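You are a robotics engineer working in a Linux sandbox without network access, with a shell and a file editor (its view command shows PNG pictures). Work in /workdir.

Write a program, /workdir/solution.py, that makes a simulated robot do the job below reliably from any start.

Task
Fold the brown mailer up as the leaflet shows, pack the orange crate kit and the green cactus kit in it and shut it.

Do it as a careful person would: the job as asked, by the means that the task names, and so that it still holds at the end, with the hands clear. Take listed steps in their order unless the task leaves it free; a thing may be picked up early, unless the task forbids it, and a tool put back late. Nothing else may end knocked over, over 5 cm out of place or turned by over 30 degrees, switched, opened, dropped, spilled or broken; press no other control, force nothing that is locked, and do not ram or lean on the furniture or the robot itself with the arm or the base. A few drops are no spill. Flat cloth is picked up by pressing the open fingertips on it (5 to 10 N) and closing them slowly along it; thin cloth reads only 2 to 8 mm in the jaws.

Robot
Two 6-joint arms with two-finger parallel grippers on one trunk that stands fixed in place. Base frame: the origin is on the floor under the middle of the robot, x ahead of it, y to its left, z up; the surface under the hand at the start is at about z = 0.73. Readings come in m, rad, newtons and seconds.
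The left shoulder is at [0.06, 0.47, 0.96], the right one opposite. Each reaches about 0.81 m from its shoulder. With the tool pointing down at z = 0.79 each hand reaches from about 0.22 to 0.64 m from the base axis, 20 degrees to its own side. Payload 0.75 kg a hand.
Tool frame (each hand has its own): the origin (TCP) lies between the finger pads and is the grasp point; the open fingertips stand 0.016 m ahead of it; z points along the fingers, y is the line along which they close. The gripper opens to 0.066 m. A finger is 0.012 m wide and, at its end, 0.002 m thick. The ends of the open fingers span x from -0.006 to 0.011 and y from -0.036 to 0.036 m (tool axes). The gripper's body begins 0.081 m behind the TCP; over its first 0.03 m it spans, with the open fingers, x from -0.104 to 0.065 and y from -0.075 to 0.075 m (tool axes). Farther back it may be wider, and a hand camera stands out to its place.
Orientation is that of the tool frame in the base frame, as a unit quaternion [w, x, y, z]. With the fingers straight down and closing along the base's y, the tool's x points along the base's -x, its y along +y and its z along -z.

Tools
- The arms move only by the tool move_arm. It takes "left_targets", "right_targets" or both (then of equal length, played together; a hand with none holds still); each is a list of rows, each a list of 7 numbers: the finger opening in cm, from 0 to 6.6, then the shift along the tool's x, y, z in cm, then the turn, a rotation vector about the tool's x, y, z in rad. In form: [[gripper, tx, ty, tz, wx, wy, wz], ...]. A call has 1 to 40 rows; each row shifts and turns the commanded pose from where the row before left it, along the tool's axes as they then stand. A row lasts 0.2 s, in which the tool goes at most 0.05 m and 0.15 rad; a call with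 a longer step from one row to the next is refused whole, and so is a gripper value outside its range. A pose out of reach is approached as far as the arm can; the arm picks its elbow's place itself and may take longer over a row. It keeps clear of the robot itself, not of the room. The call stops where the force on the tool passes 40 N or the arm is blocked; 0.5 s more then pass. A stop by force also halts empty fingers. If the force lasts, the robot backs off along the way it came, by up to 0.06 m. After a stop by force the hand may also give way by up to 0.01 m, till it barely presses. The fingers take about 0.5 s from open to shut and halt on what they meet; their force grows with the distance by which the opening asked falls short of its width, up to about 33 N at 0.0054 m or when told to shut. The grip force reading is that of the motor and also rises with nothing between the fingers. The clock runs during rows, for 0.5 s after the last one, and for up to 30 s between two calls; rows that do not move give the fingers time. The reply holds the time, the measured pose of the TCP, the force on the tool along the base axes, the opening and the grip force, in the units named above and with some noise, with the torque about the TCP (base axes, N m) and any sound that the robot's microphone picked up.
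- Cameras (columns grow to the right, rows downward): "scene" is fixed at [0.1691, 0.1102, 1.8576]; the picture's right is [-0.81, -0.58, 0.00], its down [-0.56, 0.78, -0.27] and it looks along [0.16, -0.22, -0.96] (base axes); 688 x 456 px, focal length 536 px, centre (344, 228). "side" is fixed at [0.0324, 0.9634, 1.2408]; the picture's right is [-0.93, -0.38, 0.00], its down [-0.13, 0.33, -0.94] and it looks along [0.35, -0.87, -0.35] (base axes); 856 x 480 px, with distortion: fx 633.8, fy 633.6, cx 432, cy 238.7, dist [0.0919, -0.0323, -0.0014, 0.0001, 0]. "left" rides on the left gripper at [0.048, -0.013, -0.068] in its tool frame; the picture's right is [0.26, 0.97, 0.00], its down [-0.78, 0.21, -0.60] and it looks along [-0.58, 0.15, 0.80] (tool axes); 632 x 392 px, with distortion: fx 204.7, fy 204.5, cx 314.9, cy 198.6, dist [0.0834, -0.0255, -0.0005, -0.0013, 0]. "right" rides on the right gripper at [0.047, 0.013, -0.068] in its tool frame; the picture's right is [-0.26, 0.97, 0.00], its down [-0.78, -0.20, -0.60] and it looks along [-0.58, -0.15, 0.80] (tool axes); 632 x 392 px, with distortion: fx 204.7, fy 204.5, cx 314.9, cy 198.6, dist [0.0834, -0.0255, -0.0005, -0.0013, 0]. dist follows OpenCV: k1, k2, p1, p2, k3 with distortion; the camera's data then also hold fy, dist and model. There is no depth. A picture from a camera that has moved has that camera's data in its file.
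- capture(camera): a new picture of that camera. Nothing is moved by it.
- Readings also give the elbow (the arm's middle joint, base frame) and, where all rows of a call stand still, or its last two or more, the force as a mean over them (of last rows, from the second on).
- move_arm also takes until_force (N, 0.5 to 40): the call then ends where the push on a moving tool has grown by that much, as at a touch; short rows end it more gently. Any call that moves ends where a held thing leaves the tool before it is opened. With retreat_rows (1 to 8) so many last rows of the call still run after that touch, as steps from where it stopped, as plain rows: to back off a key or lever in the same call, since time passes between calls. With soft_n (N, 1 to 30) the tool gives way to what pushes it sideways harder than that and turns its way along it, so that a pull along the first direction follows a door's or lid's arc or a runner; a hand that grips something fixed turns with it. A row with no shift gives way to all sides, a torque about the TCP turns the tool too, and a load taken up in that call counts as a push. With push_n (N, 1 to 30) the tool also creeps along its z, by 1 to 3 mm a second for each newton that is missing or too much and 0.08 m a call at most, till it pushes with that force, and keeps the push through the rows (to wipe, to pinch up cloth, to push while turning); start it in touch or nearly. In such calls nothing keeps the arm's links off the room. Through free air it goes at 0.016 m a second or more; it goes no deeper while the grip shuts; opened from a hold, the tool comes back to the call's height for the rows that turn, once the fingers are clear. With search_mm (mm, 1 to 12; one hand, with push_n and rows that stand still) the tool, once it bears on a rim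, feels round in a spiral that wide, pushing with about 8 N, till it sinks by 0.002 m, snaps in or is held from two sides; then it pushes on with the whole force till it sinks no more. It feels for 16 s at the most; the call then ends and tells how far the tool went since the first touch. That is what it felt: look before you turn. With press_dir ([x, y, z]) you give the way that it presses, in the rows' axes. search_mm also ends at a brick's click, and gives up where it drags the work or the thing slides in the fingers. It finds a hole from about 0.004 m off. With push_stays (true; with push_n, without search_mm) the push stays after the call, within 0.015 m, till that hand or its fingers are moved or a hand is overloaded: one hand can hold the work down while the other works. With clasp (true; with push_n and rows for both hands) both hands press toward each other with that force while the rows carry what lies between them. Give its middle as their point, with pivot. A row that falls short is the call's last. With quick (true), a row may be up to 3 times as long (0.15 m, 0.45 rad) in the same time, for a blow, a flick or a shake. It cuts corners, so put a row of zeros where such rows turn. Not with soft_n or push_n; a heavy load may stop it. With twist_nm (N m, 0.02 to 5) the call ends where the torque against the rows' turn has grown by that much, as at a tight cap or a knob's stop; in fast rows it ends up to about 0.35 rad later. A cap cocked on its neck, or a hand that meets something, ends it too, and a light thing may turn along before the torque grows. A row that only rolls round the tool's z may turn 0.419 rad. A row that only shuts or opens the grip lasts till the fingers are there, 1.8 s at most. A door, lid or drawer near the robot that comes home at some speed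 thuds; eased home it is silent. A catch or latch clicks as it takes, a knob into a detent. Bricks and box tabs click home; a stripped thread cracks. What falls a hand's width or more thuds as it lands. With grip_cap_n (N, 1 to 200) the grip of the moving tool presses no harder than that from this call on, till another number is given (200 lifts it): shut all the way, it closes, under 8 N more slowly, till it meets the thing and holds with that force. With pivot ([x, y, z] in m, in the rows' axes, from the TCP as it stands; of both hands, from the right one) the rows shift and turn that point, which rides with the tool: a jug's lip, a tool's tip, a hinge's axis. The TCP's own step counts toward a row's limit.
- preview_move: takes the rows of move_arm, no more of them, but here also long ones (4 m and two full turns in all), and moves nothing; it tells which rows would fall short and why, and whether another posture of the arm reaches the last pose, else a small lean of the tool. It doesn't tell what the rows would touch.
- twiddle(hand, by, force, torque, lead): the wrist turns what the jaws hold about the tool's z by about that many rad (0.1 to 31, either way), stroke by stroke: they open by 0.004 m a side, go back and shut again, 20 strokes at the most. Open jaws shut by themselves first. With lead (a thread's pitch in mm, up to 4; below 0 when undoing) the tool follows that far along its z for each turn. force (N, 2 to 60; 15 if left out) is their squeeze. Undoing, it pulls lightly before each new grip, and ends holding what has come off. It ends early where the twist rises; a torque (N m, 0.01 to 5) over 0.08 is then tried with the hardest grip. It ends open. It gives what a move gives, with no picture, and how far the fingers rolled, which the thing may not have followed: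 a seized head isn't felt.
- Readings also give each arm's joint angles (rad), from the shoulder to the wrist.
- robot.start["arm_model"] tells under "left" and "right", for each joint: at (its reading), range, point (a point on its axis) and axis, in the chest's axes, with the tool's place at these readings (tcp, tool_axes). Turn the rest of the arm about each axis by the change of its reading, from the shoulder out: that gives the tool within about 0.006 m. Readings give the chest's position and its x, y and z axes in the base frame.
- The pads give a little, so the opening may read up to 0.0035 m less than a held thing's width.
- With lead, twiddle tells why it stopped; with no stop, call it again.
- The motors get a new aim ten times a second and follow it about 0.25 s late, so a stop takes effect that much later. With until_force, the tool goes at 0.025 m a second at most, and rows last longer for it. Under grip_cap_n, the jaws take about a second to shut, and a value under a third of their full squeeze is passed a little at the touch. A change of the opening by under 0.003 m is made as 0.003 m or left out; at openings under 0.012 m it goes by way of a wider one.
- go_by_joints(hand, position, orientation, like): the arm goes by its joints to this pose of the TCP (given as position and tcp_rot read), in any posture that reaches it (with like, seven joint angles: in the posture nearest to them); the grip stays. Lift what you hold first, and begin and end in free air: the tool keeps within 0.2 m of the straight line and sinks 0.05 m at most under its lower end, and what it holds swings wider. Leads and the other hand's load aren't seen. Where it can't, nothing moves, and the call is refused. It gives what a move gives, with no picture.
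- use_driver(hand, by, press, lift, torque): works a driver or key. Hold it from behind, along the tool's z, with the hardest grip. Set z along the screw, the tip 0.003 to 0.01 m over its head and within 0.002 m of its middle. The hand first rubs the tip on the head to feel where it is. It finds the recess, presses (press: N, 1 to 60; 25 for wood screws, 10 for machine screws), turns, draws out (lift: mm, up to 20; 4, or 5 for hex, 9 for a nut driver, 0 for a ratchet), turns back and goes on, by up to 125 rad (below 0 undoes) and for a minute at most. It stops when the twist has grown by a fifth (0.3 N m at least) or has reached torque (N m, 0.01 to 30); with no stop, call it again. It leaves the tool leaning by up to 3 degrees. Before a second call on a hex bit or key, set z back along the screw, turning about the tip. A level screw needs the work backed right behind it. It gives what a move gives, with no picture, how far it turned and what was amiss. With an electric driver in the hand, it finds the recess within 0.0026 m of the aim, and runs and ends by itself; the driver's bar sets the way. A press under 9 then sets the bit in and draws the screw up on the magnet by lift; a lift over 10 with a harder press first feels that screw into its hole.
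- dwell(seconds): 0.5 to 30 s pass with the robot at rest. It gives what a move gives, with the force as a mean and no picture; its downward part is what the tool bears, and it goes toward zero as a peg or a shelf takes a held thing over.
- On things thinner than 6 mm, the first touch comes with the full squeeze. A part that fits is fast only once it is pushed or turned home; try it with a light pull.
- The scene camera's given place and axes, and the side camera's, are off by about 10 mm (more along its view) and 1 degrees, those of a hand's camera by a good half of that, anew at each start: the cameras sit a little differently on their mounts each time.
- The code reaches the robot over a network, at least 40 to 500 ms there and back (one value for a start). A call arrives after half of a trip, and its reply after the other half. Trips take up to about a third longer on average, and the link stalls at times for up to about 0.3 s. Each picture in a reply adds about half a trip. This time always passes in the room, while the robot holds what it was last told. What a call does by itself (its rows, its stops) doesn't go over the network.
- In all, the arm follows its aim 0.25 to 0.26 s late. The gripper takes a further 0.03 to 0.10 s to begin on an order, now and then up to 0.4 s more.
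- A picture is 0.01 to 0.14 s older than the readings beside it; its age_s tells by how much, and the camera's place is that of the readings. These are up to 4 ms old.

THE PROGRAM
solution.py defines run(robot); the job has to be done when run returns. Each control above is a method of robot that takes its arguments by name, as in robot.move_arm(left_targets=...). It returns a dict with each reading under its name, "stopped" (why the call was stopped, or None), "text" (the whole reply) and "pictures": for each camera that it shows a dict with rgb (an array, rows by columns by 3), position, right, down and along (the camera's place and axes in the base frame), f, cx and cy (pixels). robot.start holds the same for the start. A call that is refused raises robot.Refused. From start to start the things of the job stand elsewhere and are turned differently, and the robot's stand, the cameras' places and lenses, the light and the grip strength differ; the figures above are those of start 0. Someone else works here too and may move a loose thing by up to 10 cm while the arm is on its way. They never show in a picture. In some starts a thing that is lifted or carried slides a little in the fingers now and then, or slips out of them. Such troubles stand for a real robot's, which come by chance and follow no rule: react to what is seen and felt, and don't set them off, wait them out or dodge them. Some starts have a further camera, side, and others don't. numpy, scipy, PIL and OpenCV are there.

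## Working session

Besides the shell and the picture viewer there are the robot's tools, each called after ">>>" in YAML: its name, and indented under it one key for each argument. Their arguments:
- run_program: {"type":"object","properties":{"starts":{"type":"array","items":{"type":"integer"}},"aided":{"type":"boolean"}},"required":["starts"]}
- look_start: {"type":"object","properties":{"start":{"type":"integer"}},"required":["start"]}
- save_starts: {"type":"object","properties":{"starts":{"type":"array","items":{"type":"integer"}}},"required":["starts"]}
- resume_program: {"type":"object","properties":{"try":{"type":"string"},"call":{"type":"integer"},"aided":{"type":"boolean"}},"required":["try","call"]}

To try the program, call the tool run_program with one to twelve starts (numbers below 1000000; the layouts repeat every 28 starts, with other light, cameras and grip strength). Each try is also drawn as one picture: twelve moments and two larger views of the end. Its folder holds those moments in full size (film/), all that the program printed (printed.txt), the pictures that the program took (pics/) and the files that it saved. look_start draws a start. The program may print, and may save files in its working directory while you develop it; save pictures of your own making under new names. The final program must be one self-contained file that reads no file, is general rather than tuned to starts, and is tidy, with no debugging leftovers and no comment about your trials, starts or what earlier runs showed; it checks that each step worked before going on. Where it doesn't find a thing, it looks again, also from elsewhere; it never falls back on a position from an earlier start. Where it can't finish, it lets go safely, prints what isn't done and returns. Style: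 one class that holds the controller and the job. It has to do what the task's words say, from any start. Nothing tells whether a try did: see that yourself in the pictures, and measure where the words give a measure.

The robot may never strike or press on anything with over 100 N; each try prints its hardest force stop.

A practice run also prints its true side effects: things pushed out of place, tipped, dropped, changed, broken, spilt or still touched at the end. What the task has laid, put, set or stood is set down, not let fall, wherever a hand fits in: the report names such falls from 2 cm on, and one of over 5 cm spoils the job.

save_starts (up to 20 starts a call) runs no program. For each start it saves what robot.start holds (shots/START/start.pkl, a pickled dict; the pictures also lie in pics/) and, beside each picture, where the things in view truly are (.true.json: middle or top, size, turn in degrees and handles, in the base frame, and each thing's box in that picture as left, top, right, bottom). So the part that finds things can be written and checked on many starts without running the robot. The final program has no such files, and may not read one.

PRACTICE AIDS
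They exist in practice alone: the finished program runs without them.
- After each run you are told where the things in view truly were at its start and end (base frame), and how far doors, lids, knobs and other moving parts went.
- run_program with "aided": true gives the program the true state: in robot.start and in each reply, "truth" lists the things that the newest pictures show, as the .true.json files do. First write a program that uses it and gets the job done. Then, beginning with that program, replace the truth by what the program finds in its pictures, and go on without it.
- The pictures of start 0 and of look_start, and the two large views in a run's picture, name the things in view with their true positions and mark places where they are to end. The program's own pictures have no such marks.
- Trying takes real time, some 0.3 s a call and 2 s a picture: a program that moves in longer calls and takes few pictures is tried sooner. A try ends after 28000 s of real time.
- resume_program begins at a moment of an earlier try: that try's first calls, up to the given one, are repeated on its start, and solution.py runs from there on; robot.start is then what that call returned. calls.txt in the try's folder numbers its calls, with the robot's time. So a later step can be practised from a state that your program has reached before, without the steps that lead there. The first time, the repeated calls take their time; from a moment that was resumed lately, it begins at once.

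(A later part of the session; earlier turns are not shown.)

```bash
cd /workdir; wc -l src/*.py; cat src/r_walls.py src/s_sides.py
```

```text
   159 src/a_base.py
   102 src/b_mailer.py
   129 src/c_vision.py
   214 src/d_edges.py
    63 src/e_labels.py
    17 src/l_init.py
   149 src/m_motion.py
    93 src/n_seeing.py
    73 src/n_tracking.py
   213 src/o_hands.py
   119 src/p_blank.py
   188 src/q_kits.py
   189 src/r_walls.py
   264 src/s_sides.py
   118 src/v_lid.py
    65 src/x_job.py
  2155 total
# Where the box stands for each job on it. The limits are the arms' reach, the table's right end and the mat on its left.
WALLS_AT, PACKING_AT = (0.387, -0.072), (0.365, -0.015)
EARS_AT, SIDE_AT = {"left": (0.4, -0.105), "right": (0.395, -0.072)}, {"left": (0.39, -0.08), "right": (0.397, -0.028)}
# Pushing the lid over from behind. By the back wall's angle: the fingertip's radius, azimuth, slope and roll.
PUSH = np.array([(42, 104, 189, 14, 24), (60, 90, 196, 16, 22), (80, 72, 201, 22, 24), (100, 60, 202, 23, 24),
                 (120, 55, 205, 28, 24), (140, 52, 206, 33, 27), (170, 50, 207, 39, 28)], float)


class Walls:
    def lift_lid(self):
        """Bends a wing up as a handle and lifts the lid and the back wall by it."""
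        def handle(back, gap=0, depth=22):
            point = self.on("right", "wing", (76.5 + depth, 180, 1.5), {"back": back, "wing": 90})
            return self.spot("right", point, 90, 84 - 0.62 * back, 0), gap

        key = self.swinger("right", "wing", 183, 90)
        self.fly(gap=OPEN, left=self.spot("left", (100, 100, 120), 160, 70, 70),
                 right=self.spot("right", (150, 120, 90), 180, 79, 90))
        self.hold("left", (40, 170), 150, 57, 60)
        self.fold.update(back=0, lid=0)
        if self.fold["right wing"] < 20:
            self.pry("right", key, 55.5, 80, 10)
            self.fold["right wing"] = 36
        self.fly(gap=OPEN, right=key(75, 45, 15)[0])
        self.look("right wing")
        expect(self.fold["right wing"] > 15, "the wing did not come up")
        self.move(speed=0.15, right=[key(72, 8), key(45, 12)])
        self.move(speed=0.08, right=[key(45, 35, gap=0.06), key(45, 55, gap=0.05), key(45, 70, gap=0.04),
                                     handle(0, 0.02, 30), handle(0, 0.012)])
        self.fold["right wing"] = 90
        expect(self.pinch("right"), "the jaws missed the wing")
        self.lift("left", by=30)
        self.hold("left", (55, -20), 175, 58, 0)
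        self.move(speed=0.07, rest=10, right=[handle(a) for a in np.linspace(0, 98, 11)[1:]])
        self.move(speed=0.07, right=[handle(a) for a in np.linspace(98, 45, 6)[1:]])
        self.grip("right", 0.03)
        self.fold.update({"back": 42, "right wing": 52})
        self.move(right=(handle(45)[0] @ pose(mm(0, 0, -60)), 0.05))
        self.stand_by("right")
        self.look("back", "right wing")
        if self.fold["back"] > 30:
            self.drag("left", WALLS_AT, 0.006)
        self.lift("left", by=50)
        self.stand_by("left")
        return self.fold["back"] > 30

    def lever_front(self):
        """Starts the front wall: one fingertip stands on the floor while the other squeezes the edge and tilts up."""
        def edge(radius, height=0, **force):
            return self.swinger("right", "front", 45, -90, 81)(radius, 0, height, **force)

        def tilted(angle, gap=0.065):
            tool = self.spot("right", (0, 0, 0), 90, 87.4 + angle, -90)[:3, :3]
            across = tool[:, 1] * np.sign(tool[:, 1] @ out)
            return pose(pad - across * 0.033 if angle < 0 else pad - out * 0.0655 + mm(0, 0, 3) + across * gap / 2, tool)

        self.fly(gap=OPEN, left=self.spot("left", (170, -20, 110), 180, 80, 0),
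                 right=[self.spot("right", (130, -20, 130), 180, 85, 0), self.spot("right", (60, -80, 80), 90, 85, -90),
                        edge(72.5, 25)[0]])
        self.look()
        self.move(speed=0.04, right=[edge(72.5), edge(72.5, down=9), edge(70, push=2, down=5), edge(55, push=3, down=5)])
        self.probe("at edge")
        out, down, tip = self.toward("right", [0, -1, 0]), np.array([0, 0, -16.0]), self.tip("right")
        pad = np.r_[(tip[:3, 3] + tip[:3, 1] * np.sign(tip[:3, 1] @ out) * 0.033)[:2], TABLE]
        self.move(right=[(tilted(-5), OPEN, down / 2), (tilted(-2), OPEN, down), (tilted(0), OPEN, down)])
        for top in (26, 36, 36):
            self.move(grip=9, right=(tilted(0), 0.044, down))
            gap = self.readings["right_finger_gap"]
            self.move(grip=15, spin=0.4, rest=2, right=[(tilted(a, gap), 0.044, down) for a in np.linspace(1.5, top, 7)])
            self.move(spin=0.6, right=[(tilted(top - 14, gap), 0.044, down), (tilted(top - 20), OPEN, down),
                                       (tilted(0), OPEN, down)])
        self.move(grip=200, speed=0.1, right=[tilted(0), shifted(tilted(0), out * 0.008 + mm(0, 0, 50))])
        self.fold["front"] = 23
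        self.fly(right=[self.spot("right", (110, -70, 100), 90, 85, -90), self.spot("right", (160, -20, 130), 180, 85, 0)])
        self.look("front")
        return self.fold["front"] > 12

    def fold_back(self):
        """Pushes the back wall far over; the lid meets the holding hand and bends back instead of going along."""
        def at(angle, x=48):
            radius, *tool = (np.interp(angle, PUSH[:, 0], column) for column in PUSH.T[1:])
            point = self.on("right", "back", (x, 56.5 + radius, -3), {"back": angle})
            push = np.interp(angle, [start, 90, 115, 130], [0, 2, 2.5, 5])
            return self.spot("right", point, *tool), 0, push * self.toward("right", turn(0, angle)[:, 2])

        start = min(self.fold["back"], self.fold["back"] + self.fold["lid"] / 2)
        self.fly(gap=0, right=[self.spot("right", (170, 0, 120), 190, 60, 60),
                               self.spot("right", (180, 80, 110), 190, 30, 40), at(start - 10, 170)[0]],
                 left=[self.spot("left", (130, -30, 110), 180, 80, 0), self.spot("left", (30, -45, 80), 90, 65, -90)])
        self.hold("left", (0, -40), 90, 56, -90, force=20)
        self.drag("left", WALLS_AT)
        self.move(speed=0.1, right=[at(start - 10, 160)[0], at(start - 10)[0]])
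        self.move(speed=0.07, rest=15, right=[at(a) for a in np.linspace(start, 165, 14)])
        self.move(speed=0.1, right=[at(a)[0] for a in np.linspace(165, 66, 8)[1:]])
        self.move(right=at(66, 170)[0])
        self.fold.update(back=74, lid=-10)
        self.lift("left", by=75)
        self.fly(left=self.spot("left", (60, -95, 85), 90, 79, -90), right=self.spot("right", (190, 40, 120), 190, 40, 50))
        self.look("back", "lid")
        return self.fold["back"] > 64

    def fold_front(self):
        """Sweeps the front wall up and presses it far over, until it stays nearly upright."""
        def at(angle, gap=OPEN, off=0, depth=14):
            key = self.swinger("left", "front", 55, -90)
            if angle >= 79:
                return key(63.5 - depth, angle, gap=gap)[:2]
            frame = key(63.5, angle, gap=gap)[0]
            across = frame[:3, 1] * np.sign(frame[2, 1])
            frame = shifted(frame, (frame[:3, 2] * depth - across * off) / 1000)
            return shifted(frame, [0, 0, max(TABLE + 0.001 - frame[2, 3] + across[2] * gap / 2, 0)]), gap

        def push(angle):
            force = np.interp(angle, [start, start + 12], [0, 3]) * turn(0, -angle)[:, 2]
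            force[1] += np.interp(angle, [20, 35, 70], [1.5, 2, 0])
            return *at(angle, np.interp(angle, [40, 90], [OPEN, 0.025])), self.toward("left", force)

        self.fly(left=self.spot("left", (55, -95, 85), 90, 79, -90),
                 right=[self.spot("right", (180, 30, 120), 190, 45, 55), self.spot("right", (100, 20, 90), 180, 55, 80)])
        self.hold("right", (70, 24), 178, 56, 83, force=21)
        for force in (14, 20, 25, 30):
            start = min(self.fold["front"], 70)
            self.move(speed=0.1, left=[at(start, off=9, depth=-25), at(start, off=9)])
            self.move(speed=0.07, left=[push(a) for a in np.linspace(start, 157, 16)])
            self.move(rest=8, left=(*at(157, 0.025), [0, 0, -force]))
            self.probe(f"press {force}")
            self.move(speed=0.08, left=[at(a, 0.025) for a in np.linspace(157, 68, 6)] + [at(68, 0.04, depth=-25)])
            self.fold.update({"front": 84, "left front ear": -30, "right front ear": -30})
            self.look("front", "left front ear", "right front ear")
            if self.fold["front"] >= 84:
                break
        self.fly(left=[self.spot("left", (130, -70, 130), 90, 79, -90), self.spot("left", (170, -20, 140), 180, 80, 0)])
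        self.lift("right", by=20)
        self.move(right=self.beside("right", self.goal["right"][0], 45, -20, 60))
        self.stand_by(*HANDS)
        self.look("front")
        return self.fold["front"] >= 80

    def hold_floor(self, hand, x, y, slope, place, within):
        """Stands two fingertips on the floor between the walls, and keeps the box in its place."""
        self.fly(gap=0.026, **{hand: [self.spot(hand, (150, 0, 130), 180, 60, 90),
                                      self.spot(hand, (x + 25, y, 120), 172, slope, 180)]})
        self.hold(hand, (x, y), 172, slope, 180, gap=0.026, force=20)
        self.square(OTHER[hand])
        self.drag(hand, place, within)

    def leave_floor(self, hand):
        self.lift(hand, by=100)
        self.fly(**{hand: self.spot(hand, (150, 0, 130), 180, 60, 90)})

    def fold_ears(self, hand):
        """Folds one end's ears in, and lays the wing flat again that served as a handle."""
        wing, ears = own(hand, "wing"), [own(hand, wall + " ear") for wall in ("back", "front")]
        self.hold_floor(OTHER[hand], 20, -10, 70, EARS_AT[hand], 0.012)
        if self.fold[wing] > 14:
            self.fly(**{hand: self.spot(hand, (190, 20, 190), 180, 60, 20)})
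            self.crease(hand, "wing", (112, 186), 232, 1, -32, -2, 86 - self.fold["back"])
            self.stand_by(hand)
        self.fly(gap=0, **{hand: self.spot(hand, (190, 30, 85), 180, 31, 25)})
        for wall, ear in zip(("back", "front"), ears):
            if self.fold[ear] < 55:
                self.fold_ear(hand, wall)
        self.leave_floor(OTHER[hand])
        self.stand_by(*HANDS)
        self.look(wing, *ears, "back", "front")
        return self.fold[wing] < 14 and min(self.fold[ear] for ear in ears) > 55

    def fold_ear(self, hand, wall):
        ear, sign = wall + " ear", 1 if wall == "back" else -1

        def at(angle, *by):
            lean = np.interp(angle, [0, 40], [self.fold[wall], 83])
            point = self.on(hand, ear, (128, sign * 79, -3), {ear: angle, wall: lean})
            point[2] = 22
            frame = self.spot(hand, point, 180 + sign * np.interp(angle, [0, 90, 170], [8, -5, -24]), 35, 25)
            return self.beside(hand, frame, *by) if by else frame

        start = self.angle(hand, ear) - 22
        self.fly(gap=0, **{hand: at(start, *ray(start + 12) * [40, -40 * sign], 20)})
        self.look(wall)
        self.move(speed=0.15, **{hand: at(start)})
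        for part in np.array_split(np.linspace(start + 15, 174, 14), 4):
            self.move(speed=0.07, **{hand: [at(a) for a in part]})
            self.probe("ear")
            expect(self.lag(hand) < 0.02 and self.lag(OTHER[hand]) < 0.015, f"the {ear} is stuck")
        self.move(speed=0.06, **{hand: [at(a) for a in np.linspace(174, 70, 5)[1:]]})
        self.move(**{hand: at(70, 70, 0, 35)})
        self.fold[own(hand, ear)] = 87
        self.fold[wall] -= 6
class Sides:
    def raise_side(self, hand):
        """Pries a side flap up and swings it against the ears; it springs back to where the jaws can get under it."""
        def under(outer, top, inner, along):
            x, z = ([88, 1.5] + 63 * ray(outer) + 7 * ray(outer + top)
                    + along * ray(outer + top + inner) + 3.5 * ray(outer + top + inner - 90))
            return self.spot(hand, (x, -16, max(z, 3)), 180, 45, 90)

        def edge():
            return self.on(hand, "inner", (220, 0, 0), {})[2]

        outer, top, inner = flap = [own(hand, name) for name in SIDE_FLAP]
        for _ in range(3):
            if edge() < 9:
                self.fold.update({outer: 0, top: 0})
                self.pry(hand, self.swinger(hand, "inner", -14, 90), 62, 56, 11)
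                self.flat -= set(flap)
                self.fold[inner] = 23
                self.fly(gap=OPEN, **{hand: self.spot(hand, (250, -16, 65), 180, 55, 90)})
                self.look(outer, inner)
        expect(edge() >= 9, "the side flap's edge did not come up")
        self.touched.update(flap)
        first = under(0, 0, np.clip(edge() - 7, 6, 13), 54)
        self.fly(gap=0, **{hand: [self.spot(hand, (250, -16, 55), 180, 55, 90), self.beside(hand, first, 28, 0, 0)]})
        self.move(speed=0.07, **{hand: [first, under(2, 3, 20, 50), under(8, 6, 26, 42), under(20, 8, 30, 38),
                                        under(40, 8, 30, 38), under(60, 8, 30, 38), under(84, 8, 34, 38)]})
        self.move(speed=0.12, **{hand: [under(60, 5, 20, 38), under(40, 0, 15, 38), under(30, 0, 10, 42)]})
        self.fold.update({outer: 32, top: 6, inner: 22})
        self.fly(gap=0.057, **{hand: [self.beside(hand, under(30, 0, 10, 42), 45, 0, -10),
                                      self.spot(hand, (255, -16, 90), 180, 50, 90)]})
        self.look(outer, inner)
        expect(self.side_raised(hand), "the side flap did not come up")

    def side_raised(self, hand):
        return self.angle(hand, "outer") >= 18 and self.angle(hand, "top") + self.angle(hand, "inner") >= 4

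    def on_strip(self, hand, outer, slope, back=0, gap=0, push=0):
        """A key frame with the inner wall between the fingers and their tips at the outer wall's top crease."""
        x, z = [88, 1.5] + 63 * ray(outer) + (back - 1) * ray(slope)
        frame = self.spot(hand, (x, -18, z), 180, slope, 90) @ pose(rotation=turn(1, min(11 - 0.3 * slope, 0)))
        return frame, gap / 1000, self.toward(hand, -push * np.insert(ray(outer), 1, 0))

    def curl_side(self, hand):
        """Clamps the inner wall and the narrow top strip as one, and bends the crease that they hang on."""
        def at(*key, **more):
            return self.on_strip(hand, *key, **more)

        start = self.angle(hand, "outer")
        slope = np.clip(start + max(self.angle(hand, "top") + self.angle(hand, "inner") - 22, 8), 42, 75)
        self.move(speed=0.1, **{hand: [at(start, slope + 10, 85, 60), at(start, slope + 8, 40, 56),
                                       at(start, slope + 2, 0, 40), at(start, slope, 0, 14)]})
        expect(self.pinch(hand), "the jaws missed the side flap")
        self.move(spin=0.5, rest=2, **{hand: [at(start - 3, slope + 15, push=2), at(24, 76, push=3),
                                              at(14, 88, push=3), at(8, 96, push=2)]})
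        self.probe("twist")
        self.move(speed=0.1, **{hand: [at(22, 86), at(38, 84)]})
        self.fold.update({own(hand, "outer"): 38, own(hand, "top"): 44, own(hand, "inner"): 12})

    def let_side_go(self, hand):
        self.grip(hand, 0.04)
        self.fold[own(hand, "outer")] = 30
        self.move(speed=0.15, **{hand: self.on_strip(hand, 36, 80, 75, 50)})
        self.fly(gap=0.057, **{hand: [self.spot(hand, (225, -16, 115), 180, 60, 90), self.spot(hand, (215, -16, 70), 180, 47, 90)]})
        self.look(own(hand, "outer"), own(hand, "inner"))
        expect(self.angle(hand, "top") + self.angle(hand, "inner") > 35, "the side flap did not curl")

    def hold_upright(self, hand, wall, force):
        """Pinches a wall's folded ear from above, draws the wall upright by it and presses the ear on the floor.

        Without a force it eases the wall back instead, to where friction keeps it.
        """
        ear, sign = wall + " ear", 1 if wall == "back" else -1

        def at(angle, height=0):
            point = self.on(hand, ear, (123, sign * (89 - 2.5 * sign), 1.5), {wall: angle, ear: 90})
            frame = self.spot(hand, point + [0, -0.18 * height, height], 180, 90, -90)
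            return frame @ pose(rotation=turn(1, angle - 70 if wall == "back" else 82 - angle))

        self.fly(gap=0.056, **{hand: at(self.fold[wall], 45)})
        self.look(wall)
        start = self.fold[wall]
        self.move(speed=0.12, **{hand: [self.beside(hand, at(start), 3, 0, 0), (at(start), 0.012)]})
        expect(self.pinch(hand), f"the jaws missed the {ear}")
        self.move(speed=0.04, spin=0.3, rest=1,
                  **{hand: [(at(a), 0, [0, 0, -max(force, 4) * share]) for share, a in zip((0.5, 0.7, 0.9, 1), np.linspace(start, 94, 4))]})
        self.fold[wall] = 91
        if not force:
            self.move(speed=0.02, spin=0.15, rest=1, **{hand: at(90)})
            self.fold[wall] = 87

    def ease_ear(self, hand):
        """Lets the back wall give a little: with its ear on the floor it leans into the inner wall's way."""
        stop = pose(self.tip(hand)[:3, 3], self.goal[hand][0][:3, :3])
        for rise in range(14):
            self.move(**{hand: (raised(stop, rise), 0, self.toward(hand, [1, 0, -5]) * [-1, -1, 1])})
            self.probe("eased")
            if (self.tip(hand) - stop)[2, 3] > 0.0026:
                break
        self.fold["back"] = 88

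    def leave_ear(self, hand):
        frame = self.goal[hand][0]
        self.move(**{hand: frame})
        self.grip(hand, 0.038)
        self.move(speed=0.1, **{hand: frame @ pose(mm(0, 0, -60))})

    def stand_walls(self, hand):
        """The hand leaves the floor, draws the front wall upright and then keeps the back wall so."""
        self.lift(hand, by=100)
        self.fly(gap=0.04, **{hand: [self.spot(hand, (70, -40, 140), 180, 85, 150), self.spot(hand, (90, -40, 140), 180, 90, 0)]})
        self.look("front")
        for _ in range(3):
            if self.fold["front"] < 86:
                self.hold_upright(hand, "front", 0)
                self.leave_ear(hand)
                self.probe("front")
            self.hold_upright(hand, "back", 13)
            self.probe("back")
            self.look("back", "front")
            if self.fold["back"] > 86 and self.fold["front"] > 83:
                return
            self.leave_ear(hand)
        raise RuntimeError("the walls do not stand upright")

    def across_side(self, hand, pad, slope, gap, force=(0, 0)):
        """A key frame with the jaws across a side wall; the outer fingertip and the force are given as (x, z)."""
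        x, z = pad + gap / 2 * ray(slope + 90)
        frame = self.spot(hand, (x, np.interp(slope, [57, 85], [-16, -9]), z), 180, slope, 90)
        frame = frame @ pose(rotation=turn(1, np.interp(slope, [50, 80], [-5, -21])))
        return frame, gap / 1000, self.toward(hand, [force[0], 0, force[1]])

    def behind_side(self, hand, outer, slope, below, push):
        """A key frame with the outer fingertip behind the outer wall, so far below its top."""
        pad = [88, 1.5] + 63 * ray(outer) + 1.5 * ray(outer - 90) - below * ray(max(slope, outer))
        return self.across_side(hand, pad, slope, 57, push * ray(outer + 90))

    def astride_side(self, hand, height, slope, gap, down=2.0, inward=0.0):
        return self.across_side(hand, np.array([89.5, height]), slope, gap, (-inward, -down))

    def close_side(self, hand):
        """Comes in low: the upper fingertip tips the inner wall over the ears, which brings the outer wall against them."""
        entry = [self.across_side(hand, np.array(pad), 44, 57) for pad in ((220, 16), (160, 16))]
        self.fly(gap=0.057, **{hand: entry[0][0]})
        self.move(speed=0.08, **{hand: entry[1:] + [self.behind_side(hand, *key) for key in (
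            (26, 44, 8, 1), (40, 44, 10, 1.5), (52, 46, 12, 1.5))]})
        self.fold.update({own(hand, "outer"): 80, own(hand, "top"): 54, own(hand, "inner"): 20,
                          own(hand, "back ear"): 86, own(hand, "front ear"): 86})
        self.probe("closed")

    def roll_over(self, hand):
        """The lower fingertip stands the outer wall up, the upper one swings the inner wall down behind the ears."""
        share = 0 if self.latched else 0.7
        keys = [self.behind_side(hand, *key) for key in ((70, 50, 13, 1.5), (82, 54, 14, 2), (91, 57, 16, 2.5))]
        self.move(speed=0.08, **self.braced(hand, *keys, share=share))
        self.probe("up")
        if not self.latched:
            self.fold[own(hand, "outer")] = 88
            self.look()
            self.move(speed=0.05, **self.braced(hand, self.behind_side(hand, 91, 57, 16, 2.8), share=share))
            self.probe("up")
        self.fold.update({own(hand, "outer"): 90, own(hand, "top"): 81, own(hand, "inner"): 98,
                          own(hand, "back ear"): 90, own(hand, "front ear"): 90})
        for keys in (((46, 65, 60, 1.5, 2), (34, 73, 55, 2, 1.5), (26, 81, 47, 2, 1), (21, 89, 38, 2, 0)),
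                     ((20, 92, 32, 1, 0), (20, 88, 24, 1, 0), (20, 85, 18, 1, 0), (20, 85, 14, 1, 0))):
            self.move(speed=0.04, spin=0.3, **self.braced(hand, *[self.astride_side(hand, *key) for key in keys], share=share))
            self.probe("in")
            expect(self.lag(hand) < 0.018, "the side wall does not roll")

    def clamp_side(self, hand, height=22, lean=0):
        """Shuts the jaws on a rolled side wall and leaves them, without force, where they have got to."""
        frame = self.astride_side(hand, height, 90 + lean, 10)[0]
        self.move(speed=0.1, **{hand: frame})
        expect(0.005 < self.grip(hand, 0) < 0.014, "the side wall does not close")
        self.move(**{hand: pose(self.tip(hand)[:3, 3], frame[:3, :3])})
        self.probe("clamped")

    def rock(self, hand):
        """Rocks the clamped jaws inward: that shears the inner wall down, and its tabs find their slots as it is let go."""
        def at(lean, force):
            return pose(point, self.astride_side(hand, 22, 90 + lean, 10)[0][:3, :3]), None, [0, 0, -force]

        point = self.goal[hand][0][:3, 3]
        self.move(spin=0.3, rest=2, **{hand: [(self.goal[hand][0], None, [0, 0, -6]), at(8, 7)]})
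        self.probe("rocked")
        self.move(spin=0.3, **{hand: at(5, 3)})
        self.grip(hand, 0.022)
        self.move(**{hand: at(0, 0)})
        self.probe("opened")

    def carry(self, hand, place):
        """Moves the box by a finished side wall to a place, and turns it square."""
        self.clamp_side(hand)
        held = inv(self.mailer()) @ self.goal[hand][0]
        self.state[PART["mailer"]] = *place, rad(-90)
        self.doubt(0.004, 2)
        self.move(speed=0.06, spin=0.3, **{hand: self.mailer() @ held})
        self.grip(hand, 0.03)

    def tamp(self, hand):
        """Presses on a rolled wall from above, harder and harder, until its tabs drop in."""
        rim = self.spot(hand, (84.5, -7, 67), 180, 86, 90) @ pose(rotation=turn(1, -21))
        self.grip(hand, 0)
        self.fly(**{hand: raised(rim, 14)})
        for force in (4, 8, 14, 20):
            self.move(speed=0.04, rest=2, **{hand: [rim, (rim, 0, [0, 0, -force])]})
            self.probe(f"tamp {force}")
            if "click" in self.heard:
                break
        self.lift(hand, by=30)

    def latch(self, hand):
        """Rocks a rolled wall, gripping it nearer and nearer to its top, until its tabs are heard to click home."""
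        for height in (22, 34, 42, 42, 47, 42, 47, 42):
            if "click" not in self.heard:
                self.clamp_side(hand, height, -5)
                self.rock(hand)
        self.grip(hand, 0.022)
        self.move(speed=0.1, **{hand: (self.astride_side(hand, 85, 90, 10)[0], 0.03)})
        if "click" not in self.heard:
            self.look(*(own(hand, name) for name in SIDE_FLAP))
            if self.angle(hand, "outer") > 80:
                self.tamp(hand)
        if "click" in self.heard:
            self.latched.add(hand)

    def fold_side(self, hand):
        """Stands the outer wall up, rolls the inner wall over the ears and presses its tabs into the floor.

        The front and back walls must stand upright for that; until a finished side keeps them so, the other hand does.
        """
        holder, first, self.heard = OTHER[hand], not self.latched, ""
        self.hold_floor(holder, 15 if first else 24, -17, 68, SIDE_AT[hand], 0.008 if first else 0.02)
        self.fly(gap=OPEN, **{hand: self.spot(hand, (190, -20, 110), 180, 80, 90)})
        if self.side_raised(hand):
            self.fly(gap=0.057, **{hand: self.spot(hand, (255, -16, 90), 180, 50, 90)})
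        else:
            self.raise_side(hand)
        curled = self.angle(hand, "top") + self.angle(hand, "inner") > 78
        if not curled:
            self.curl_side(hand)
        if first:
            self.stand_walls(holder)
        if not curled:
            self.let_side_go(hand)
        self.close_side(hand)
        if first:
            self.ease_ear(holder)
        self.roll_over(hand)
        self.latch(hand)
        if first:
            self.leave_ear(holder)
            self.fly(**{holder: self.spot(holder, (140, -40, 140), 180, 90, 0)})
        else:
            self.leave_floor(holder)
        self.stand_by(holder)
        if hand in self.latched:
            self.fly(gap=0.04, **{hand: self.astride_side(hand, 85, 90, 10)[0]})
            self.look()
            self.carry(hand, SIDE_AT[holder] if first else PACKING_AT)
            self.lift(hand, by=70)
        self.fly(**{hand: self.spot(hand, (150, -25, 130), 180, 80, 80)})
        self.stand_by(hand)
        self.look(*(own(hand, name) for name in SIDE_FLAP), "back", "front")
        return hand in self.latched
```

```bash
cd /workdir; cat src/o_hands.py src/x_job.py; cat dev/DR
```

```text
WORK = pose([0.338, -0.045, TABLE], turn(2, -90))      # where the blank is folded: its lid away from the robot


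class Hands:
    def spot(self, hand, point, azimuth=180, slope=90, roll=90, frame=None):
        """A fingertip pose in the mailer's frame (mm, degrees), given for the right hand, mirrored for the left."""
        mirror = np.diag([SIDE[hand], 1, 1])
        tool = mirror @ facing(azimuth, slope, roll) @ np.diag([1, SIDE[hand], 1])
        return (self.mailer() if frame is None else frame) @ pose(mirror @ mm(*point), tool)

    def toward(self, hand, vector):
        """A direction in the mailer's frame, given for the right hand, in base axes."""
        return self.mailer()[:3, :3] @ np.multiply(vector, [SIDE[hand], 1, 1])

    def beside(self, hand, frame, *by):
        return shifted(frame, self.toward(hand, mm(*by)))

    def angle(self, hand, name):
        return self.fold[own(hand, name)]

    def on(self, hand, name, point, change):
        """Where a point of a panel (mm, in the flat blank) goes if some creases change; all as for the right hand."""
        mirror = np.array([SIDE[hand], 1, 1])
        fold = self.fold | {own(hand, key): angle for key, angle in change.items()}
        return folded(own(hand, name), point * mirror, fold) * mirror

    def nip(self, hand, name, point, heading, change=(), up=1, back=0, lift=0):
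        """A pose with the pads on a panel's faces and the fingers pointing along a heading in its plane."""
        mirror = np.diag([SIDE[hand], 1, 1])
        along, across = np.r_[ray(heading), 0], np.array([0, 0, up])
        tool = mirror @ np.c_[np.cross(across, along), across, along] @ np.diag([1, SIDE[hand], 1])
        fold = self.fold | {own(hand, key): angle for key, angle in dict(change).items()}
        place = mirror @ (mm(*point, 1.5 + lift) - along * back / 1000)
        return self.mailer() @ panel_frames(fold)[own(hand, name)] @ pose(place, tool)

    def route(self, hand, frames):
        """These poses, with more between them so that the wrist's joints turn evenly and it never passes straight."""
        back = inv(self.shoulder[hand])
        last = self.goal[hand][0]
        q = inverse(back @ last, self.planned[hand])
        for frame in frames:
            end = inverse(back @ frame)
            count = int(np.abs(end - q)[3:].max() / 0.4) + 1
            for share in np.arange(1, count) / count:
                here, joints = back @ between(last, frame, share), q + share * (end - q)
                for _ in range(6):
                    here[:3, :3] = between(here, forward(joints)[0], 0.6)[:3, :3]
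                    joints[:3] = inverse(here)[:3]
                yield self.shoulder[hand] @ pose(here[:3, 3], forward(joints)[0][:3, :3])
            yield frame
            last, q = frame, end

    def fly(self, gap=None, rest=0, **goals):
        """A move through free air."""
        paths = {h: [(frame, gap) for frame in self.route(h, g if isinstance(g, list) else [g])]
                 for h, g in goals.items()}
        self.move(speed=0.24, spin=0.72, rest=rest, free=True, **paths)

    def stand_by(self, *hands):
        """Takes hands to where they are clear of the mailer and see it."""
        distance, angle = apart(self.mailer(), WORK)
        frame = self.mailer() if distance < 0.09 and angle < 0.35 else WORK
        self.fly(gap=0.04, **{h: self.spot(h, (190, -10, 160), 180, 72, 60, frame) for h in hands})
        for hand in hands:
            if self.lag(hand) > 0.007:
                self.probe("resync")
                self.resync(hand)
                self.move(**{hand: self.goal[hand]})
                self.probe("resynced")

    def hold(self, hand, point, *tool, gap=0, force=16):
        """Presses the fingertips on the card that lies flat, after a last look from above."""
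        self.fly(gap=gap, **{hand: raised(self.spot(hand, (*point, 3), *tool), 30)})
        self.look()
        frame = self.spot(hand, (*point, 3), *tool)
        self.move(speed=0.06, **{hand: [frame, (frame, gap, [0, 0, -force])]})

    def lift(self, *hands, by=60):
        """Takes the force off, then rises."""
        self.move(speed=0.15, **{h: [self.goal[h][0], raised(self.goal[h][0], by)] for h in hands})

    def press(self, hand, force):
        """Presses down anew where the fingertips have got to, so that no sideways strain stays in the arm."""
        frame = self.goal[hand][0]
        frame = shifted(frame, (self.tip(hand) - frame)[:3, 3] * [1, 1, 0])
        self.move(speed=0.06, **{hand: [frame, raised(frame, 3), frame, (frame, None, force)]})

    def slide(self, hand, by):
        """Slides what the hand presses on, with a lighter touch and making up for what friction holds back.

        Returns how far the fingertips went.
        """
        frame, gap, force = self.goal[hand]
        start, end, pull = self.tip(hand), shifted(frame, by), 12 * (0.3 * unit(by) - [0, 0, 1])
        self.move(speed=0.1, **{hand: [(frame, gap, pull), (end, gap, pull)]})
        for _ in range(2):
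            short, jacobian = (by - (self.tip(hand) - start)[:3, 3]) * [1, 1, 0], forward(self.joints[hand])[1]
            if norm(short) > 0.003:
                more = np.linalg.solve(jacobian * GIVE @ jacobian.T, short) * [1, 1, 0]
                pull = pull + more * min(1, 3 / norm(more))
                self.move(rest=1, **{hand: (end, gap, pull)})
        went = (self.tip(hand) - start)[:2, 3]
        self.press(hand, force)
        return went

    def drag(self, hand, place, within=0.012):
        """Slides the mailer, under the hand that holds it, to a place that it is too far from."""
        way = place - self.state[PART["mailer"]][:2]
        if norm(way) > within:
            self.state[PART["mailer"]][:2] += self.slide(hand, np.r_[way, 0])
            self.doubt(0.004 + 0.05 * norm(way), 2 + 20 * norm(way))
            self.look()

    def square(self, hand):
        """Turns the mailer square about the other hand's fingertips, by the side flap that still lies flat."""
        holder = OTHER[hand]
        if apart(self.mailer(), WORK)[1] < rad(3.5) or own(hand, "inner") not in self.flat:
            return
        self.hold(hand, (175, 0), 180, 80, 90, force=12)
        frame, gap, force = self.goal[holder]
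        self.move(**{holder: (frame, gap, force / 2)})
        swing, pivot = rot([0, 0, rad(-90) - self.state[PART["mailer"]][2]]), self.tip(holder)[:3, 3]
        lever = self.tip(hand)[:3, 3] - pivot
        self.slide(hand, swing @ lever - lever)
        self.press(holder, force)
        self.lift(hand, by=90)
        self.state[PART["mailer"]] = *(pivot + swing @ (self.mailer()[:3, 3] - pivot))[:2], rad(-90)
        self.doubt(0.005, 4)
        self.look()

    def pinch(self, hand):
        """Shuts the jaws. Returns whether there is one layer of card between them."""
        return 0.0008 < self.grip(hand, 0) < 0.004

    def swinger(self, hand, name, place, roll, slope=79):
        """Makes key frames that put the outer pad's tip under a panel, at a radius and angle about its crease."""
        _, point, axis, _ = PANELS[own("right", name)]
        out = np.array([-axis[1], axis[0], 0])
        crease = np.r_[point + place * np.abs(axis), 0]
        azimuth = np.degrees(np.arctan2(-out[1], -out[0]))

        def key(radius, angle, height=0.0, push=0.0, gap=OPEN, down=0.0):
            root, tip = self.on(hand, name, crease + np.outer([0, radius], out), {name: angle})
            frame = self.spot(hand, tip + [0, 0, height], azimuth, slope, roll)
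            across = frame[:3, 1] * np.sign(frame[2, 1])
            return shifted(frame, across * gap / 2), gap, self.toward(hand, push * unit(root - tip) - [0, 0, down])
        return key

    def braced(self, hand, *keys, share=0.65):
        """Paths for both hands: while one pushes along these key frames, the one that holds the mailer pushes back."""
        frame, gap, force = self.goal[OTHER[hand]]
        return {hand: list(keys), OTHER[hand]: [(frame, gap, np.r_[-share * key[2][:2], force[2]]) for key in keys]}

    def pry(self, hand, key, reach, degrees, squeeze):
        """Lifts a flat panel by its edge: the pad stands on the table, presses on the edge and swings up with it."""
        self.fly(gap=OPEN, **{hand: key(reach + 7, 0, 25)[0]})
        self.look()
        self.move(speed=0.04, **{hand: [key(reach + 7, 0), key(reach + 7, 0, down=9)]})
        self.move(**self.braced(hand, *[key(reach, 0, push=share * squeeze, down=down)
                                        for share, down in ((0.25, 6), (0.5, 4), (0.75, 3), (1, 2), (1, 1))]))
        self.probe("squeezed")
        swing = [key(reach, angle, 0, 8) for angle in np.linspace(10, degrees, int(degrees / 6))]
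        self.move(**self.braced(hand, key(reach, 2, 0, squeeze), key(reach, 5, 0, 9), *swing))
        degrees += min(np.degrees(self.lag(hand) / reach * 1000), 20)
        self.move(**self.braced(hand, key(reach, degrees, 0, 8), key(reach, degrees), key(reach + 10, degrees, 4),
                                key(reach + 20, degrees, 8)))

    def crease(self, hand, name, point, heading, up, top, rest, upright=0):
        """Takes a flap of the lid by its faces, bends it to `top` and follows it as it springs back to `rest`.

        Meanwhile the back wall may be drawn upright by some degrees.
        """
        def at(angle, back=0, drawn=0):
            return self.nip(hand, name, point, heading, {name: angle, "back": self.fold["back"] + drawn}, up, back)

        self.fly(gap=0.04, **{hand: at(self.angle(hand, name), 60)})
        self.look(own(hand, name))
        start = self.angle(hand, name)
        self.move(speed=0.12, **{hand: [at(start, 50), at(start)]})
        expect(self.pinch(hand), f"the jaws missed the {name}")
        there, back = np.linspace([start, 0, 0], [top, 0, upright], 9), np.linspace([top, 0, upright], [rest, 0, 0], 5)
        self.move(speed=0.08, **{hand: [at(*key) for key in (*there, *back)]})
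        self.fold[own(hand, name)] = rest
        self.grip(hand, 0.03)
        self.move(speed=0.15, **{hand: at(rest, 60)})

    def try_move(self, **paths):
        """A move that need not get all the way. Returns whether it did."""
        try:
            self.move(**paths)
        except RuntimeError as error:
            self.probe(f"cut short: {error}")
            return False
        return True

    def withdraw(self):
        """Lets go of everything and backs both hands out, along their fingers, to above the mailer."""
        self.on_rim.clear()
        if self.held:
            self.put_away()
        self.try_move(**{h: self.tip(h) for h in HANDS})
        gaps = {h: min(max(self.goal[h][1], self.readings[h + "_finger_gap"] + 0.008), OPEN) for h in HANDS}
        self.try_move(rest=2, **{h: (self.goal[h][0], gaps[h]) for h in HANDS})
        for hand in sorted(HANDS, key=lambda h: -self.tip(h)[2, 3]):
            frame = self.goal[hand][0]
            here = apply(inv(self.mailer()), frame[:3, 3])
            if abs(here[0]) < 0.17 or here[2] < 0.1:
                back = np.clip((0.11 - here[2]) / max(-frame[2, 2], 0.1), 0.05, 0.11)
                frame = frame @ pose([0, 0, -back])
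                frame = shifted(frame, [0, 0, max(TABLE + 0.11 - frame[2, 3], 0)])
                self.try_move(speed=0.1, **{hand: frame})
            self.try_move(**{hand: shifted(frame, [0, -SIDE[hand] * 0.06, 0.02])})
        self.stand_by(*HANDS)
class Job:
    def steps(self):
        yield "find the mailer", self.find_mailer
        yield "calibrate the arms", self.calibrate
        yield "move the kits aside", self.park_kits
        yield "lay the blank square", self.place_blank
        yield "calibrate the arms", self.calibrate
        yield "lift the lid", self.lift_lid
        yield "lift the front wall", self.lever_front
        yield "fold the back wall", self.fold_back
        yield "fold the front wall", self.fold_front
        for hand in ("right", "left"):
            yield f"fold the {hand} ears", self.fold_ears, hand
        for hand in ("left", "right"):
            yield f"fold the {hand} side wall", self.fold_side, hand
        for name in KITS:
            yield f"pack the {name} kit", self.pack, name
        yield "fold the left wing", self.fold_wing, "left"
        yield "bend the tuck flap", self.bend_tuck, "right"
        yield "fold the right wing", self.fold_wing, "right"
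        yield "shut the lid", self.shut_lid, "right"

    def recover(self):
        """Takes the hands clear, as far as that can be done. Returns whether it could."""
        for _ in range(3):
            try:
                self.withdraw()
                return True
            except RuntimeError as error:
                self.probe(f"withdraw: {error}")
        return False

    def attempt(self, what, step, *arguments):
        """Tries a step until its check passes; after a mishap the hands let go and it is seen how things stand."""
        lost = False
        for _ in range(4):
            try:
                if lost:
                    self.doubt(0.008, 4)
                    self.look(*self.touched)
                self.touched, lost, trouble = set(), False, "its check failed"
                if step(*arguments):
                    return
                self.probe("mishap: " + trouble)
            except RuntimeError as error:
                trouble, lost = str(error), True
                self.probe("mishap: " + trouble)
                expect(self.recover(), f"could not {what}: {trouble}")
        raise RuntimeError(f"could not {what}: {trouble}")

    def run(self):
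        steps = list(self.steps())
        try:
            while steps:
                self.attempt(*steps[0])
                steps.pop(0)
        except (RuntimeError, self.robot.Refused) as error:
            self.recover()
            print(f"Stopped, {error}. Not done:", "; ".join(step[0] for step in steps))

    def probe(self, tag):
        pass

    def note_down(self, text):
        pass
#!/bin/bash
# DR layout first last pattern : dry run, only serious lines (or lines matching pattern)
cd /workdir; dev/DRY $1 $2 $3 2>&1 | grep -E "REACH|LIM|SING|Error|Traceback|line |==|cmd ([0-9]|1[0-3]|-[0-9]+)( |$)|table=-|plate=-${4:+|$4}" | cut -c1-${W:-130}
```

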